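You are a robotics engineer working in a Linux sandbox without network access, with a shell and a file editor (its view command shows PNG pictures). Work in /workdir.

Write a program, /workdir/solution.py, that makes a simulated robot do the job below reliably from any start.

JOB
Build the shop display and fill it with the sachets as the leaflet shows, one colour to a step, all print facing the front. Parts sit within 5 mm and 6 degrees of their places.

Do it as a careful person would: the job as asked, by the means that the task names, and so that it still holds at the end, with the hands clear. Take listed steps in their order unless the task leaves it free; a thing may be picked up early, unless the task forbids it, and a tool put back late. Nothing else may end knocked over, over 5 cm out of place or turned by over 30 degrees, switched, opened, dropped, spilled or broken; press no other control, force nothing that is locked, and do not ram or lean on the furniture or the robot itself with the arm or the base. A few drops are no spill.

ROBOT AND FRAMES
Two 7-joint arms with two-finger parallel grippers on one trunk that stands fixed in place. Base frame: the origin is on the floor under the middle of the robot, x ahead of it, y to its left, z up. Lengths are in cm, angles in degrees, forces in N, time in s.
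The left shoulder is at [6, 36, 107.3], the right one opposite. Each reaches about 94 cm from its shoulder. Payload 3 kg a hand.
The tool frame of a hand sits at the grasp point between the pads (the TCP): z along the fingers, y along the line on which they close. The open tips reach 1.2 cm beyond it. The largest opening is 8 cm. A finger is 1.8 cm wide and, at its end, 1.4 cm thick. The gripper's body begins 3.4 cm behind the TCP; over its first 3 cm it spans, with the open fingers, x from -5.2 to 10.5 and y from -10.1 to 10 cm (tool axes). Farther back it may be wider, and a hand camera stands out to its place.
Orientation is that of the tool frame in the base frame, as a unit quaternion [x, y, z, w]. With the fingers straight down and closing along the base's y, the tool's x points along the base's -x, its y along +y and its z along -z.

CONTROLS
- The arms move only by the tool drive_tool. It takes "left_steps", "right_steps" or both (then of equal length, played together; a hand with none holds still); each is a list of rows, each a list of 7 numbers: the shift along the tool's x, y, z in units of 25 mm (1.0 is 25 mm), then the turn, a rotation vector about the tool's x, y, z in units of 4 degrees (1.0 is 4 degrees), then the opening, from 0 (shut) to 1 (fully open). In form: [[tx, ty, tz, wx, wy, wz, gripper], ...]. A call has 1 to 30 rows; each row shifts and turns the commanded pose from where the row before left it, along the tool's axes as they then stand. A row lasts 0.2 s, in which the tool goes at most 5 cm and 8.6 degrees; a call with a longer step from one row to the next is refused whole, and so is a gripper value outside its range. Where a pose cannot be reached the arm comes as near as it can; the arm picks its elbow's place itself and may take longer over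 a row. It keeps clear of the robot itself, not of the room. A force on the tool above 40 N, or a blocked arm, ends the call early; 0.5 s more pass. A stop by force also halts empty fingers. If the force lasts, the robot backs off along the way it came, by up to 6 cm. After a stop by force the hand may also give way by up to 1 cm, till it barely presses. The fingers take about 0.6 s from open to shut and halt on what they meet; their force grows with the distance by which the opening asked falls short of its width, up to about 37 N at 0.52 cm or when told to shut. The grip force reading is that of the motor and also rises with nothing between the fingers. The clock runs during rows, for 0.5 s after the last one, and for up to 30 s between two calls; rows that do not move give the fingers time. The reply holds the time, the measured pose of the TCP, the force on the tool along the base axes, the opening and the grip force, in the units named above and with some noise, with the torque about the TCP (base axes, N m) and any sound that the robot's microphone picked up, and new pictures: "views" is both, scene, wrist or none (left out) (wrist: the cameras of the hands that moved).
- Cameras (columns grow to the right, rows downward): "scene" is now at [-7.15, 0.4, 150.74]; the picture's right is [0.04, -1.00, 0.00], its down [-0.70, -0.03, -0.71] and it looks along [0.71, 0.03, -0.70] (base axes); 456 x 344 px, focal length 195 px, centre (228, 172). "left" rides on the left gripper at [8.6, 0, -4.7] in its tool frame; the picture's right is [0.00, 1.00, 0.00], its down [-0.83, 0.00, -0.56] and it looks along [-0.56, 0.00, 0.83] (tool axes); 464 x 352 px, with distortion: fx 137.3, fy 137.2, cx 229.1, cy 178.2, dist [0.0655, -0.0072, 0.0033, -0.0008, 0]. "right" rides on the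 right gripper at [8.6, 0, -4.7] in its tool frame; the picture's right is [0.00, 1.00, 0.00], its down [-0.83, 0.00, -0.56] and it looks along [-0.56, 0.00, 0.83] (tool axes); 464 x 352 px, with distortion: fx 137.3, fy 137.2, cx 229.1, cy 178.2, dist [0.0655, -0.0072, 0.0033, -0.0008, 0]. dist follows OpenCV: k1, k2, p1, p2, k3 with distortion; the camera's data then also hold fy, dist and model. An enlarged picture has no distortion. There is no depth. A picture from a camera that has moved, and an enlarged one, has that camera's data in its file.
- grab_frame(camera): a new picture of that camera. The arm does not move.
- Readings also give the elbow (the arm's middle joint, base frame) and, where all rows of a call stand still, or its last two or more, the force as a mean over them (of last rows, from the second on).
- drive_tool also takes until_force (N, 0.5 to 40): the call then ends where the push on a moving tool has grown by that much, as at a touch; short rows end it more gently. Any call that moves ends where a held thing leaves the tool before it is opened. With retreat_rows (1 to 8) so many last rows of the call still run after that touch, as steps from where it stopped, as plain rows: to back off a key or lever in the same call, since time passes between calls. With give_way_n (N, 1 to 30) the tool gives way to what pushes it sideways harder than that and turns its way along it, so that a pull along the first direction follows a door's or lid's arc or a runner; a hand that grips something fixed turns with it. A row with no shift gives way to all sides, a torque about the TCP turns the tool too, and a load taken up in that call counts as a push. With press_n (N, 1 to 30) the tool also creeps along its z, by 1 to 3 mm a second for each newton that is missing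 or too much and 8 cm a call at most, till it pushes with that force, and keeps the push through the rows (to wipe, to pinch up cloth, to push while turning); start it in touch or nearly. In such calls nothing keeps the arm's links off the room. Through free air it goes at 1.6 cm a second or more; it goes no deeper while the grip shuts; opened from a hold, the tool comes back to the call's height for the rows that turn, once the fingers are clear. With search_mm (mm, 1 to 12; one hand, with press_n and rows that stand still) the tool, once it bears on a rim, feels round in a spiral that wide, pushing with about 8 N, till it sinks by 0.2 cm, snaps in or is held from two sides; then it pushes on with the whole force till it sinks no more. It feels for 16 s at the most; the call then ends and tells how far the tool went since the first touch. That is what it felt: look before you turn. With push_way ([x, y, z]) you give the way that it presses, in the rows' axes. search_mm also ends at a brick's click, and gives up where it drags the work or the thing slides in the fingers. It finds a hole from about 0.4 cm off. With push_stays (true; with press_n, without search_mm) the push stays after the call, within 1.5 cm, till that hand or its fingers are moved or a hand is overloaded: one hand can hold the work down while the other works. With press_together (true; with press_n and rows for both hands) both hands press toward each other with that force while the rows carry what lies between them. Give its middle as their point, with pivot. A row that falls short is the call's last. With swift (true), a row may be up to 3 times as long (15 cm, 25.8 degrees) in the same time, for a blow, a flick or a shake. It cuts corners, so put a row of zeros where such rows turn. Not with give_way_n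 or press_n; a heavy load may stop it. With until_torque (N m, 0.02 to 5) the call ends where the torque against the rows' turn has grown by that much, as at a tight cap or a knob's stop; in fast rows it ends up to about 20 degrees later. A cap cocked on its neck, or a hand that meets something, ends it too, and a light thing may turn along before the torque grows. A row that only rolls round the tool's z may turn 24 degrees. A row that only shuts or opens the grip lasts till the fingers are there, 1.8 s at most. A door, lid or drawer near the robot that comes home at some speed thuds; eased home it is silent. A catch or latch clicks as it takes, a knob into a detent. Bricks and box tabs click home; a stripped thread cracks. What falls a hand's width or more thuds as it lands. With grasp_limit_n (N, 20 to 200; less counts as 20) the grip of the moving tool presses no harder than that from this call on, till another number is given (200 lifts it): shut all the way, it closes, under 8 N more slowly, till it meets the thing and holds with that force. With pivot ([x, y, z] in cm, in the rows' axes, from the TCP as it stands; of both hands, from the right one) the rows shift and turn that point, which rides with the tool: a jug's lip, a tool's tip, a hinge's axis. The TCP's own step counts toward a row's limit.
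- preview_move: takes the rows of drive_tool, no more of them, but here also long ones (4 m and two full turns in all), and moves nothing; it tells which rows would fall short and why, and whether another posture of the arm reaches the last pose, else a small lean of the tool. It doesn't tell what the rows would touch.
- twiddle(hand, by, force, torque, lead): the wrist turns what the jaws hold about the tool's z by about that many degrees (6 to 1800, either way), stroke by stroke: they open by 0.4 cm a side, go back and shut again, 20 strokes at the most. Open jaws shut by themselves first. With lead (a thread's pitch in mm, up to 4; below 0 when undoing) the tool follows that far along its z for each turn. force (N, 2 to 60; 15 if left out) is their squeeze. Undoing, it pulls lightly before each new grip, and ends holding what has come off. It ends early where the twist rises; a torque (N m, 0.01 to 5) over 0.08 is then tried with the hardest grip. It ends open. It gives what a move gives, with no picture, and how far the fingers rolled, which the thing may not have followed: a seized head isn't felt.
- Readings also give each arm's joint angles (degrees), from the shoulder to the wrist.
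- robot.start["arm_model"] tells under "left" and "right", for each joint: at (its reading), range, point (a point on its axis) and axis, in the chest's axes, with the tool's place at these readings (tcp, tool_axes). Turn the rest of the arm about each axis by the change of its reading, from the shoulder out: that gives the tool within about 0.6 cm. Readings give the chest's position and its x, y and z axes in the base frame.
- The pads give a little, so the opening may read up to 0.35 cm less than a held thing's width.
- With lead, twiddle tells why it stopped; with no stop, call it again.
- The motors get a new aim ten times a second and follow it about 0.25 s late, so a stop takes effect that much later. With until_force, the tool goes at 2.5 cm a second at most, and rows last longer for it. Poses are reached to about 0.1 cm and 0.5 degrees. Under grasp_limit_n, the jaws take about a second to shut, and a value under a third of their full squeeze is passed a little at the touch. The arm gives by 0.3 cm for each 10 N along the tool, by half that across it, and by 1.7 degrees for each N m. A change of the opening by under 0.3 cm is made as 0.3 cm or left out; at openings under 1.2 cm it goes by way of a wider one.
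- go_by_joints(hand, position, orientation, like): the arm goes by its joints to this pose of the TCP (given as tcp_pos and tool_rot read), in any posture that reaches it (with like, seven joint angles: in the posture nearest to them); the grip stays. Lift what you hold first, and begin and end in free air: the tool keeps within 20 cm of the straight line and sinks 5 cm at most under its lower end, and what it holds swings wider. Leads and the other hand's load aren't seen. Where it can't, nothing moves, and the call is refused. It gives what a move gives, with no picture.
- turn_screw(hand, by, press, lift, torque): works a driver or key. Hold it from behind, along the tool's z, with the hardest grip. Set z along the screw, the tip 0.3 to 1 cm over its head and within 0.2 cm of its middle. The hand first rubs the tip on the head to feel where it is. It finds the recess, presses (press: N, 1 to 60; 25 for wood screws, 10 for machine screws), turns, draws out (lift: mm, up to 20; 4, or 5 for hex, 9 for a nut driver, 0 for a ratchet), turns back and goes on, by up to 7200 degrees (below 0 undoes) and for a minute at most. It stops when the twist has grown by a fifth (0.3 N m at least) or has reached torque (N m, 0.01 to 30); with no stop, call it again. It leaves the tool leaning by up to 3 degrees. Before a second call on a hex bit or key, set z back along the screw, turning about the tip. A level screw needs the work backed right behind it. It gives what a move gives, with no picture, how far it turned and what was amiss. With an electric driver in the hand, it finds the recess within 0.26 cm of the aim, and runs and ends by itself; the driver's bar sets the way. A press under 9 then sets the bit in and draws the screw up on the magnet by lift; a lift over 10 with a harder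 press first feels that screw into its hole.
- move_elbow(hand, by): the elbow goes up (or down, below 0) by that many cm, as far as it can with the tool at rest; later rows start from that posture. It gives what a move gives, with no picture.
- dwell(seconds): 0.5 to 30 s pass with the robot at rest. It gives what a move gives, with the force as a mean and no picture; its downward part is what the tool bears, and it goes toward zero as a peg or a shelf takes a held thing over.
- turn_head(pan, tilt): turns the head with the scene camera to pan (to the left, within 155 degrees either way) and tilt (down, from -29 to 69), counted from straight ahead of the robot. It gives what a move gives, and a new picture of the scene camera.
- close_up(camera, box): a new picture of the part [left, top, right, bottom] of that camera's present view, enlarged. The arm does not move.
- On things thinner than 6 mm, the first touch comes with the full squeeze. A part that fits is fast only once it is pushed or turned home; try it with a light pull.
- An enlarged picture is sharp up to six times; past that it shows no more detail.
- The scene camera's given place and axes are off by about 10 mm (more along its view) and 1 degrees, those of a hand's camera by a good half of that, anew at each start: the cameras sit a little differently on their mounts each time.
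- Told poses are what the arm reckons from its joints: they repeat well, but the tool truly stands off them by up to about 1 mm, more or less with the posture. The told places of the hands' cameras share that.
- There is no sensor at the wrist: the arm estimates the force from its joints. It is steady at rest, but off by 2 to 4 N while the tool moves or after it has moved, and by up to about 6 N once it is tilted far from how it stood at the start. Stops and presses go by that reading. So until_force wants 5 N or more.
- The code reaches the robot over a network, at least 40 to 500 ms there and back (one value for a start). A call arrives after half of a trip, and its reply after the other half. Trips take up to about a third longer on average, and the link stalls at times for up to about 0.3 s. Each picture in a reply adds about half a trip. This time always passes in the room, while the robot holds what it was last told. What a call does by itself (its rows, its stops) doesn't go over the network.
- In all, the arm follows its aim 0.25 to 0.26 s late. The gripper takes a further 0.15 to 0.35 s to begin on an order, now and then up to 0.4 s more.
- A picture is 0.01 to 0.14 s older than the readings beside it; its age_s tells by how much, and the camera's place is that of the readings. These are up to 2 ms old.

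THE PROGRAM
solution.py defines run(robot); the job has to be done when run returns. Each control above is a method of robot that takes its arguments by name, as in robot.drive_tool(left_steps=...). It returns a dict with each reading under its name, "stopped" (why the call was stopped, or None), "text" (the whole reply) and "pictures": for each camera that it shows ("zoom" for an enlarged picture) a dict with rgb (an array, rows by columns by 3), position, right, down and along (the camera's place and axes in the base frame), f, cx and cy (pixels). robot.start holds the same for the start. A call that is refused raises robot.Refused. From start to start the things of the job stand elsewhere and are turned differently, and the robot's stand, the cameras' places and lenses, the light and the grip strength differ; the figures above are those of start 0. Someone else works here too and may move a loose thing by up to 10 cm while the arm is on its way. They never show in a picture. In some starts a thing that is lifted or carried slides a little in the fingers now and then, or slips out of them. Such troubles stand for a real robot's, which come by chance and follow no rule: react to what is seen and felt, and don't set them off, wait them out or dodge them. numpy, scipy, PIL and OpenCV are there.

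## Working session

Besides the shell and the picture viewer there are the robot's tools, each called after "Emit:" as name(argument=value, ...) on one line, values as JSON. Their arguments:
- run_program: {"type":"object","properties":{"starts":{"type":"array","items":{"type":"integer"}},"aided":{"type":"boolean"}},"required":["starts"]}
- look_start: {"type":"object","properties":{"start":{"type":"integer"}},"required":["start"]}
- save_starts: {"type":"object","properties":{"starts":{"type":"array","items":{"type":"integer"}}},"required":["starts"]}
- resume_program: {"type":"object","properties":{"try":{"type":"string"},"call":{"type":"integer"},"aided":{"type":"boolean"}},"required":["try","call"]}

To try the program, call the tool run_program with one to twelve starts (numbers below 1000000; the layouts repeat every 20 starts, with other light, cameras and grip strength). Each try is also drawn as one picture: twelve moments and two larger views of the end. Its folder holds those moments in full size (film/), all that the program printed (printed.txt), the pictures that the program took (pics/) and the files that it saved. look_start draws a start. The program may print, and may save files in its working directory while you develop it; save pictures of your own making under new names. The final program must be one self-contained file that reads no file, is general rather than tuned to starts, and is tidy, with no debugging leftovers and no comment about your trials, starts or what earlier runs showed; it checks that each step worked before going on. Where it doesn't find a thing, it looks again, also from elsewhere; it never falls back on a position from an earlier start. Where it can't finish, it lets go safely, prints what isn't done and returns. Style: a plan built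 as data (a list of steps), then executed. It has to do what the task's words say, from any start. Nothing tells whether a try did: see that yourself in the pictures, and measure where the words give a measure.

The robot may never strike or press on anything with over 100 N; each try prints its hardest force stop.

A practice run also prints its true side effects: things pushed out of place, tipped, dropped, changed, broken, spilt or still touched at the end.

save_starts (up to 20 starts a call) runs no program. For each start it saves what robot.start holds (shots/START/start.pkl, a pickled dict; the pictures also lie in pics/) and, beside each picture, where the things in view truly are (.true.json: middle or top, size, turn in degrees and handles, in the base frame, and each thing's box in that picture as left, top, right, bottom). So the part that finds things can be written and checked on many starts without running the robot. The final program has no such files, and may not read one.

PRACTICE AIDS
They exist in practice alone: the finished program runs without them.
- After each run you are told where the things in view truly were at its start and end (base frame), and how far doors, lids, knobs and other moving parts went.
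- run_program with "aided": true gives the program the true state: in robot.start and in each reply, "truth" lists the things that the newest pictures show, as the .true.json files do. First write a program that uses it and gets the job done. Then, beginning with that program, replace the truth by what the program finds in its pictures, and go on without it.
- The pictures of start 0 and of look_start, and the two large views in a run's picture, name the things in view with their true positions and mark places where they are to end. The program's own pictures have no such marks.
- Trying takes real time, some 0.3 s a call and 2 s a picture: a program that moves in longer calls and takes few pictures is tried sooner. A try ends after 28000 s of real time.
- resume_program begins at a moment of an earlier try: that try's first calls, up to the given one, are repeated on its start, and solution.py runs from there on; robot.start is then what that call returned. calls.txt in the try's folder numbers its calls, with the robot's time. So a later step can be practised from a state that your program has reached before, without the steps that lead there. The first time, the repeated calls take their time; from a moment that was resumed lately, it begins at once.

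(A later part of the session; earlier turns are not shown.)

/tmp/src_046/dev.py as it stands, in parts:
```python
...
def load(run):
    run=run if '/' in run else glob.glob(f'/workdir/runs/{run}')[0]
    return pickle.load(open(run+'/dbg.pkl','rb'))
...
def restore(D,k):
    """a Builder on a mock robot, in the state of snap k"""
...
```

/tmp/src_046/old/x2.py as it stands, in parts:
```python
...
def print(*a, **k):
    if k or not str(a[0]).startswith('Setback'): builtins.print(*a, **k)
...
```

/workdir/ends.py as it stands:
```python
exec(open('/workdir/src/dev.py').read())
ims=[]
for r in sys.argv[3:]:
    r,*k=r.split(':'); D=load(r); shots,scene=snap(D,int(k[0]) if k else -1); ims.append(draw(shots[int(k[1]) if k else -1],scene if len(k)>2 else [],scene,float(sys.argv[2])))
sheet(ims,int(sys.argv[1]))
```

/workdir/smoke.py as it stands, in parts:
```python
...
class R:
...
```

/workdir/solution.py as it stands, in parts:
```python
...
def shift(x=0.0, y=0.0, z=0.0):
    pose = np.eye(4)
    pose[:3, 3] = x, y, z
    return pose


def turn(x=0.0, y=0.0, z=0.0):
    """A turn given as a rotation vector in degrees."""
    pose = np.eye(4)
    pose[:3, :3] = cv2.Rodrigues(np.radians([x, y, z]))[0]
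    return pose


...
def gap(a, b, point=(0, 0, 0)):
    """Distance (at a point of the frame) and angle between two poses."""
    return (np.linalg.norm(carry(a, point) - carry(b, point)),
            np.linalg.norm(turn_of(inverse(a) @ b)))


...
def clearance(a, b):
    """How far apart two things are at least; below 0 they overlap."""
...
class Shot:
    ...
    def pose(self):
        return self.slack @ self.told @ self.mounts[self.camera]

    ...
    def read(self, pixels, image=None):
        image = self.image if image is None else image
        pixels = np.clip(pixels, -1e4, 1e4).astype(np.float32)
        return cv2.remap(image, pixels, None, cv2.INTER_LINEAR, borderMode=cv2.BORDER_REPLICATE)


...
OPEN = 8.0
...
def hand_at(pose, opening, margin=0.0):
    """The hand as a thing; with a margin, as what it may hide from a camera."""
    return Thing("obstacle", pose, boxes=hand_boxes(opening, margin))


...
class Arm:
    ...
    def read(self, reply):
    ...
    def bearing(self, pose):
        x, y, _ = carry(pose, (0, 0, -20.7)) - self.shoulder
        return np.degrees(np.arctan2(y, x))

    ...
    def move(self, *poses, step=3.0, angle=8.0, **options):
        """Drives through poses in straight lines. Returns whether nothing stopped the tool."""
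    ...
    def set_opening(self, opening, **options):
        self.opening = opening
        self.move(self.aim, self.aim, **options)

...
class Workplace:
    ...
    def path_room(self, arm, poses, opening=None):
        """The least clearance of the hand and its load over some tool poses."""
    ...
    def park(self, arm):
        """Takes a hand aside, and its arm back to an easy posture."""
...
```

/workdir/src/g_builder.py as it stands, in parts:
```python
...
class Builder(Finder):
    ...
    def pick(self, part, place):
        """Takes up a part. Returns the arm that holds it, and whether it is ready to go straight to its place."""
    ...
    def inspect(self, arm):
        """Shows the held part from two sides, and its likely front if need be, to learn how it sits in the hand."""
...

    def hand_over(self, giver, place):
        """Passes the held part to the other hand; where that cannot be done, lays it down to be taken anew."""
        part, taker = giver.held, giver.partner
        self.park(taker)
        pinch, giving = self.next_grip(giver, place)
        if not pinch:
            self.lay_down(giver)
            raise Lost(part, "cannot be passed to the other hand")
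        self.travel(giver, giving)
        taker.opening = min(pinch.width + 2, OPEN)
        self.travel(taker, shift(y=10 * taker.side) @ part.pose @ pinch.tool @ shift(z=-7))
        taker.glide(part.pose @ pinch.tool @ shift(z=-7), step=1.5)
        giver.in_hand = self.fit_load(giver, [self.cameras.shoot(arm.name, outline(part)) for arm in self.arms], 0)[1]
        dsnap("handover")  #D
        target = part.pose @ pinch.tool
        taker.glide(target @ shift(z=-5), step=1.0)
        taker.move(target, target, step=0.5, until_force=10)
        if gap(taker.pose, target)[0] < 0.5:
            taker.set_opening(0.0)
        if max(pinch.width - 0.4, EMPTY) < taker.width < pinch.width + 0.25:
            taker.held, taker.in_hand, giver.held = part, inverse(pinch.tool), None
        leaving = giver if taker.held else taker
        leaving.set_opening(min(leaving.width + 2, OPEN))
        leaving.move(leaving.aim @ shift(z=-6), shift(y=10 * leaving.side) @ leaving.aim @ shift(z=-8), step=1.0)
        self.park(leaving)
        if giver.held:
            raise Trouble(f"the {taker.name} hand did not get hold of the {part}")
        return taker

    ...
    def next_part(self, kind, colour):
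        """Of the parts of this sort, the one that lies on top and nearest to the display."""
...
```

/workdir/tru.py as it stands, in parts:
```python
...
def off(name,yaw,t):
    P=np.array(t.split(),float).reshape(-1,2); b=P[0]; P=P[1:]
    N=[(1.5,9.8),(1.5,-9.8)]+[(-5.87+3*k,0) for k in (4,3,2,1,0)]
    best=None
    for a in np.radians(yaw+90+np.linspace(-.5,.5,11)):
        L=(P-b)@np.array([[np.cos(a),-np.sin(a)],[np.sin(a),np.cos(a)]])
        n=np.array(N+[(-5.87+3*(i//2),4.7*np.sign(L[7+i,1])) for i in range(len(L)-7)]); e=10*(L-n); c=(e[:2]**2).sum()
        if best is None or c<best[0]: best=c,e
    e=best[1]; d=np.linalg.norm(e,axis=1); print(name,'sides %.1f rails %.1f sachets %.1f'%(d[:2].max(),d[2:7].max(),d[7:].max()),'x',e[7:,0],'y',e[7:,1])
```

```bash
cd /workdir && python3 - <<'E'
p='src/g_builder.py'; s=open(p).read()
old='''        leaving = giver if taker.held else taker
        leaving.set_opening(min(leaving.width + 2, OPEN))
        leaving.move(leaving.aim @ shift(z=-6), shift(y=10 * leaving.side) @ leaving.aim @ shift(z=-8), step=1.0)
        self.park(leaving)
'''
assert old in s
s=s.replace(old,'''        self.draw_apart(giver if taker.held else taker)
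''')
s=s.replace('''    def hand_over(self, giver, place):''','''    def draw_apart(self, leaving):
        """Takes a hand off the part that the other holds; where it cannot back away, the part is drawn out of it."""
        holding = leaving.partner
        leaving.set_opening(min(leaving.width + 2, OPEN))
        leaving.move(leaving.aim @ shift(z=-6), shift(y=10 * leaving.side) @ leaving.aim @ shift(z=-8), step=1.0)
        hemmed_in = clearance(hand_at(leaving.pose, 0), holding.held) < 0.5
        away = shift(*4 * leaving.pose[:3, 2]) @ holding.aim
        if hemmed_in and self.path_room(holding, [away]) > 0.3:
            holding.move(away, step=1.0, until_force=10)
        self.park(leaving)
        if hemmed_in:
            self.inspect(holding)

    def hand_over(self, giver, place):''')
open(p,'w').write(s)
E
cat > /tmp/e.py <<'E'
exec(open('/workdir/src/dev.py').read())
class Sim(Mock):
    def drive_tool(s,**k):
        a=j.left if 'left_steps' in k else j.right; T=a.aim
        for r in k[a.name+'_steps']: T=T@shift(*np.array(r[:3])*2.5)@turn(*np.array(r[3:6])*4)
        if s.block and a is j.left and gap(T,a.aim)[0]>3: s.block=False; T=a.aim; extra={'out of reach':1}
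        else: extra={}
        out=dict(stopped=None,**extra)
        for b in j.arms:
            P=T if b is a else b.pose
            out.update({b.name+'_tcp_pos':P[:3,3],b.name+'_tool_rot':Rotation.from_matrix(P[:3,:3]).as_quat(),b.name+'_width':2.2 if b.held else b.opening,b.name+'_wrist_force':[0,0,0],b.name+'_joint angles':[-b.side*b.bearing(P),0,0,0,0,0,0],b.name+'_elbow':b.elbow})
        print('drive',a.name,T[:3,3],{x:v for x,v in k.items() if 'steps' not in x}); return out
    block=False
def dmove(*a): pass
_d=dlog
def dlog(*a):
    if a[0]!='preview': _d(*a)
D=load('046_start618'); j=restore(D,51); R=Sim(j.robot.start)
for a in j.arms: a.robot=R
part=j.next_part('rail',None); t=time.time()
try: j.pick(part,('rail',4))
except Lost as e: print('LOST',e,part.centre,time.time()-t)
j=restore(D,48); R.block=True
for a in j.arms: a.robot=R
part=j.left.held; tool=shift(0,7.5,2.7)@turn(127.28,-127.28,0)
j.right.pose=j.right.aim=part.pose@tool; j.right.held,j.right.in_hand,j.left.held=part,inverse(tool),None; j.right.opening=0; j.right.width=2.2
j.inspect=lambda a: print('inspect',a.name)
j.draw_apart(j.left)
E
python3 /tmp/e.py
cat > /tmp/t46.py <<'E'
src=open('/workdir/tru.py').read().replace("'x',e[7:,0],'y',e[7:,1])",")"); exec(src)
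off('504',-85,'56.2 -3.1 56.9 6.8 58.4 -12.8 62.3 -2.7 59.3 -3.0 56.3 -3.2 53.3 -3.4 50.3 -3.6 50.9 -8.2 50.1 1.0 53.9 -8.0 53.2 1.3 56.1 1.4 56.8 -7.9 59.9 -7.7 59.1 1.8')
off('506',-90,'53.7 10.9 55.1 20.7 55.2 1.1 59.7 10.8 56.7 10.9 53.7 10.8 50.7 10.8 47.7 10.8 47.9 6.2 47.9 15.5 50.9 6.1 50.9 15.4 53.9 15.5 53.9 6.1 56.9 6.3 56.9 15.6')
off('601',-87,'60.3 2.2 61.3 12.1 62.4 -7.5 66.5 2.4 63.5 2.3 60.5 2.1 57.5 2.0 54.5 1.8 55.0 -3.0 54.4 6.5 58.0 -2.7 57.4 6.6 60.0 6.7 60.5 -2.7 63.8 -2.5 63.4 6.8')
off('602',-95,'57.4 -2.2 59.8 7.4 58.1 -12.1 63.6 -2.8 60.6 -2.5 57.6 -2.3 54.6 -2.1 51.7 -1.8 51.5 -6.5 52.3 2.9 54.4 -6.8 55.2 2.6 58.2 2.4 57.4 -7.1 60.5 -7.2 61.2 2.2')
off('604',-85,'56.0 -2.8 56.7 7.0 58.3 -12.4 62.1 -2.4 59.2 -2.6 56.1 -2.9 53.1 -3.1 50.1 -3.4 50.7 -7.9 49.9 1.5 53.6 -7.7 52.9 1.7 56.0 1.9 56.7 -7.4 59.7 -7.3 59.0 2.1')
off('606',-89,'53.8 11.2 55.1 21.0 55.5 1.4 60.0 11.2 56.9 11.1 54.0 11.1 50.9 11.0 47.9 11.0 48.2 6.2 48.0 15.6 51.1 6.2 51.0 15.6 54.1 15.6 54.3 6.3 57.2 6.3 57.1 15.8')
off('607',-92,'66.2 -7.6 68.1 2.2 67.3 -17.5 72.4 -7.9 69.4 -7.9 66.4 -7.7 63.4 -7.6 60.4 -7.4 60.4 -12.1 60.8 -2.8 63.4 -12.4 63.8 -2.9 66.8 -3.1 66.4 -12.4 69.4 -12.6 69.8 -3.2')
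off('609',-86,'57.8 3.1 58.7 13.0 60.0 -6.6 64.0 3.4 61.0 3.1 58.0 3.0 55.1 2.8 52.0 2.6 52.5 -2.1 51.9 7.4 55.6 -2.0 54.9 7.4 58.0 7.7 58.5 -1.8 61.5 -1.5 60.9 7.8')
off('610',-84,'54.2 -2.2 54.7 7.8 56.7 -11.8 60.4 -1.5 57.4 -1.9 54.4 -2.3 51.4 -2.5 48.4 -2.8 49.0 -7.4 48.1 2.0 52.0 -7.0 51.1 2.3 54.0 2.5 55.0 -6.8 58.0 -6.5 57.1 2.9')
off('613',-95,'61.0 3.2 63.3 12.9 61.7 -6.7 67.2 2.6 64.2 2.8 61.2 3.1 58.2 3.3 55.2 3.6 55.0 -1.1 55.8 8.2 58.0 -1.3 58.8 8.0 61.8 7.8 61.0 -1.7 64.0 -2.0 64.8 7.5')
off('615',-88,'54.2 -3.6 55.4 6.3 56.0 -13.3 60.3 -3.4 57.3 -3.5 54.3 -3.7 51.3 -3.7 48.3 -3.8 48.7 -8.3 48.4 1.1 51.6 -8.3 51.3 1.1 54.3 1.1 54.6 -8.4 57.7 -8.1 57.4 1.3')
E
python3 /tmp/t46.py; cat tru.py | head -20; python3 build.py final; python3 smoke.py 2>&1| tail -1; python3 undef.py; awk 'length>120' solution.py
```

```text
drive right [ 52. -62. 104.] {}
grip rail left 1.14 (0, 0, 1.35, np.float64(0.44), np.float64(0.59)) [  -0.      6.      2.7  -127.28 -127.28   -0.  ] 20.89 3.8
drag rail left [ 61.4    6.9   76.15 127.28 127.28  -0.  ] 0.0 [-12.   0.   0.] 36
drive left [61.4   6.9  79.15] {}
drive left [61.4   6.9  75.95] {'until_force': 7}
drive left [49.4   6.9  75.95] {'press_n': 9, 'push_way': [3.6739403974420594e-16, -2.4390047284638498e-32, 1.0]}
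drive left [49.4   6.9  80.95] {}
LOST the rail lay too tight for a grip [56.47  6.7  73.61] 13.6266028881073
drive left [45.59 13.16 95.91] {}
drive left [45.59 13.16 95.91] {}
drive right [60.74 16.73 89.1 ] {'until_force': 10}
drive left [ 52.  62. 104.] {}
inspect right
504 sides 0.8 rails 1.5 sachets 2.6
506 sides 0.5 rails 1.9 sachets 2.1
601 sides 0.6 rails 1.6 sachets 3.6
602 sides 0.6 rails 1.9 sachets 3.9
604 sides 0.9 rails 1.3 sachets 2.7
606 sides 0.3 rails 1.6 sachets 4.0
607 sides 0.7 rails 1.9 sachets 3.4
609 sides 0.6 rails 2.2 sachets 4.2
610 sides 1.0 rails 1.3 sachets 2.9
613 sides 0.6 rails 1.7 sachets 3.7
615 sides 0.6 rails 1.1 sachets 2.9
import numpy as np,sys
np.set_printoptions(precision=1,suppress=True,linewidth=200)
def off(name,yaw,t):
    P=np.array(t.split(),float).reshape(-1,2); b=P[0]; P=P[1:]
    N=[(1.5,9.8),(1.5,-9.8)]+[(-5.87+3*k,0) for k in (4,3,2,1,0)]
    best=None
    for a in np.radians(yaw+90+np.linspace(-.5,.5,11)):
        L=(P-b)@np.array([[np.cos(a),-np.sin(a)],[np.sin(a),np.cos(a)]])
        n=np.array(N+[(-5.87+3*(i//2),4.7*np.sign(L[7+i,1])) for i in range(len(L)-7)]); e=10*(L-n); c=(e[:2]**2).sum()
        if best is None or c<best[0]: best=c,e
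    e=best[1]; d=np.linalg.norm(e,axis=1); print(name,'sides %.1f rails %.1f sachets %.1f'%(d[:2].max(),d[2:7].max(),d[7:].max()),'x',e[7:,0],'y',e[7:,1])
2155 lines
first call: preview_move
unused ['run']
```

```bash
cd /workdir && cp solution.py /tmp/solution_048.py && rm -rf /tmp/src_048 && cp -r src /tmp/src_048 && grep -n "#D\|dlog\|dsnap\|open(\|pickle\|truth" solution.py; diff /tmp/solution_046.py solution.py; cat /tmp/ends.py; python3 /tmp/ends.py 046 1
```

```text
1596:    def ways_into_the_open(self, part, others):
1634:        ways = self.ways_into_the_open(part, others)[:10] if touches else []
82c82
< HEADER_X, HEADER_Z = 9.0, 7.4
---
> HEADER_X, HEADER_Z = 9.08, 7.4
127,128c127
<     x = HEADER_X - SIDE_X
<     outline += [(x - 0.25, 12.8), (x + 0.25, HEADER_Z + TONGUE), (9.0, 12.8)]
---
>     outline += [(7.25, 12.8), (7.75, HEADER_Z + TONGUE), (9.0, 12.8)]
931a931,941
> def touches_on(part):
>     """Tool poses at which the shut fingers press on a part that lies low, on its upper face."""
>     up, spots = np.abs(part.pose[2, :3]).argmax(), []
>     for limits in part.boxes[::3] if part.kind == "side" else part.boxes[:1]:
>         places = [np.linspace(low, high, 3 + int((high - low) / 3))[1:-1] for low, high in limits.T]
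>         places[up] = [limits[int(part.pose[2, up] > 0), up]]
>         spots += [spot for spot in carry(part.pose, list(itertools.product(*places))) if spot[2] < TABLE + 4.5]
>     return [shift(*spot) @ turn(z=yaw) @ turn(y=-lean) @ shift(0.9 * np.sign(lean), 0, TIP) @ DOWN
>             for spot in spots for yaw in range(0, 360, 30) for lean in (0, 25, -25, 45, -45)]
> 
> 
1545c1555
<         """The best grip for a part that lies about: one that inserts it, or else one to hand it over from."""
---
>         """The best grip, if any, for a part that lies about: one that inserts it, or else one to hand it over from."""
1583a1594,1642
>         return None
> 
>     def ways_into_the_open(self, part, others):
>         """Shifts over the table that give a loose part more room and run it into nothing, the best first."""
>         edges = np.concatenate([carry(other.pose, other.points) for other in others if other.kind != "obstacle"])
>         tall, own = KDTree(edges[edges[:, 2] > TABLE + 1.5, :2]), carry(part.pose, part.points)
> 
>         def rating(way):
>             return np.minimum(tall.query((own + way)[:, :2])[0], 9).mean() - 0.15 * way[0] - 0.05 * np.linalg.norm(way)
> 
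>         least = np.minimum([clearance(part, other) for other in others], 0.6) - 0.3
>         moved, ways = Thing(part.kind, colour=part.colour), []
>         for angle in range(0, 360, 15):
>             for length in range(1, 13):
>                 way = carry(turn(z=angle), (length, 0, 0))
>                 moved.pose = shift(*way) @ part.pose
>                 near_edge = way[0] < 0 and moved.centre[0] < self.base.centre[0] - 9
>                 if near_edge or any(clearance(moved, other) < limit for other, limit in zip(others, least)):
>                     break
>                 if length % 4 == 0 and rating(way) > rating(0 * way) + 0.7:
>                     ways.append(way)
>         return sorted(ways, key=rating, reverse=True)
> 
>     def frees(self, part, place, way):
>         """Whether there is a grip for a loose part once it has been shifted."""
>         pose, part.pose = part.pose, shift(*way) @ part.pose
>         try:
>             return self.grip_loose(part, place) is not None
>         finally:
>             part.pose = pose
> 
>     def plan_drag(self, part, place):
>         """An arm, the pose at which its shut fingers press on a lying part, and the way to drag that."""
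>         others = [thing for thing in self.scene + self.keep_out if thing is not part and thing.pose is not None]
> 
>         def free(poses):
>             return all(room(hand_at(pose, 0), others) > 0.25 for pose in poses)
> 
>         touches = [(arm, pose) for pose in touches_on(part) for arm in self.arms
>                    if arm.strain(pose) < 0.97 and free(shift(z=z) @ pose for z in (0, 3, 7, 12))]
>         ways = self.ways_into_the_open(part, others)[:10] if touches else []
>         for way in itertools.chain((way for way in ways if self.frees(part, place, way)), ways):
>             costs = [np.linalg.norm(pose[:3, 3] - part.centre - 6 * unit(way)) + lean_of(pose) / 20 + arm.strain(pose)
>                      for arm, pose in touches]
>             possible = ((arm, pose) for arm, pose in (touches[number] for number in np.argsort(costs))
>                         if free(shift(*share * way) @ pose for share in (1, 0.75, 0.5, 0.25)))
>             for arm, pose in itertools.islice(possible, 4):
>                 if self.route(arm, shift(z=3) @ pose, [pose, shift(*way) @ pose]):
>                     return arm, pose, way
1585a1645,1656
>     def drag_clear(self, part, place):
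>         """Presses the shut fingers on a part that lies too tight for a grip, and drags it into the open."""
>         arm, touch, way = self.plan_drag(part, place)
>         arm.opening = 0.0
>         self.travel(arm, shift(z=3) @ touch)
>         arm.move(shift(z=-0.2) @ touch, step=0.4, until_force=7)
>         start = arm.aim
>         if gap(start, touch)[0] < 1.2:
>             arm.move(*[start] * 6, shift(*way) @ start, step=0.5, press_n=9, push_way=(-start[2, :3]).tolist())
>             part.pose, arm.aim = shift(*(arm.pose - start)[:2, 3]) @ part.pose, arm.pose
>         arm.move(shift(z=5) @ arm.aim, step=1.0)
> 
1617a1689,1694
>         if grip is None:  # the other arm may be in the way
>             self.clear_hands()
>             grip = self.grip_loose(part, place)
>         if grip is None:
>             self.drag_clear(part, place)
>             raise Lost(part, "lay too tight for a grip")
1774a1852,1864
>     def draw_apart(self, leaving):
>         """Takes a hand off the part that the other holds; where it cannot back away, the part is drawn out of it."""
>         holding = leaving.partner
>         leaving.set_opening(min(leaving.width + 2, OPEN))
>         leaving.move(leaving.aim @ shift(z=-6), shift(y=10 * leaving.side) @ leaving.aim @ shift(z=-8), step=1.0)
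>         hemmed_in = clearance(hand_at(leaving.pose, 0), holding.held) < 0.5
>         away = shift(*4 * leaving.pose[:3, 2]) @ holding.aim
>         if hemmed_in and self.path_room(holding, [away]) > 0.3:
>             holding.move(away, step=1.0, until_force=10)
>         self.park(leaving)
>         if hemmed_in:
>             self.inspect(holding)
> 
1795,1798c1885
<         leaving = giver if taker.held else taker
<         leaving.set_opening(min(leaving.width + 2, OPEN))
<         leaving.move(leaving.aim @ shift(z=-6), shift(y=10 * leaving.side) @ leaving.aim @ shift(z=-8), step=1.0)
<         self.park(leaving)
---
>         self.draw_apart(giver if taker.held else taker)
import glob,cv2,numpy as np,sys
ims=[]
for d in sorted(glob.glob(f'/workdir/runs/{sys.argv[1]}_*')):
    fs=sorted(glob.glob(d+'/pics/*_zoom.png'),key=lambda f:int(f.split('/')[-1].split('_')[0]))
    im=cv2.resize(cv2.imread(fs[-int(sys.argv[2])]),(464,352)); cv2.putText(im,d[-3:],(5,20),0,.7,(0,255,0),2); ims.append(im)
while len(ims)%4: ims.append(ims[0]*0)
cv2.imwrite('/workdir/pics/ends40.png',np.vstack([np.hstack(ims[i:i+4]) for i in range(0,len(ims),4)]))
```

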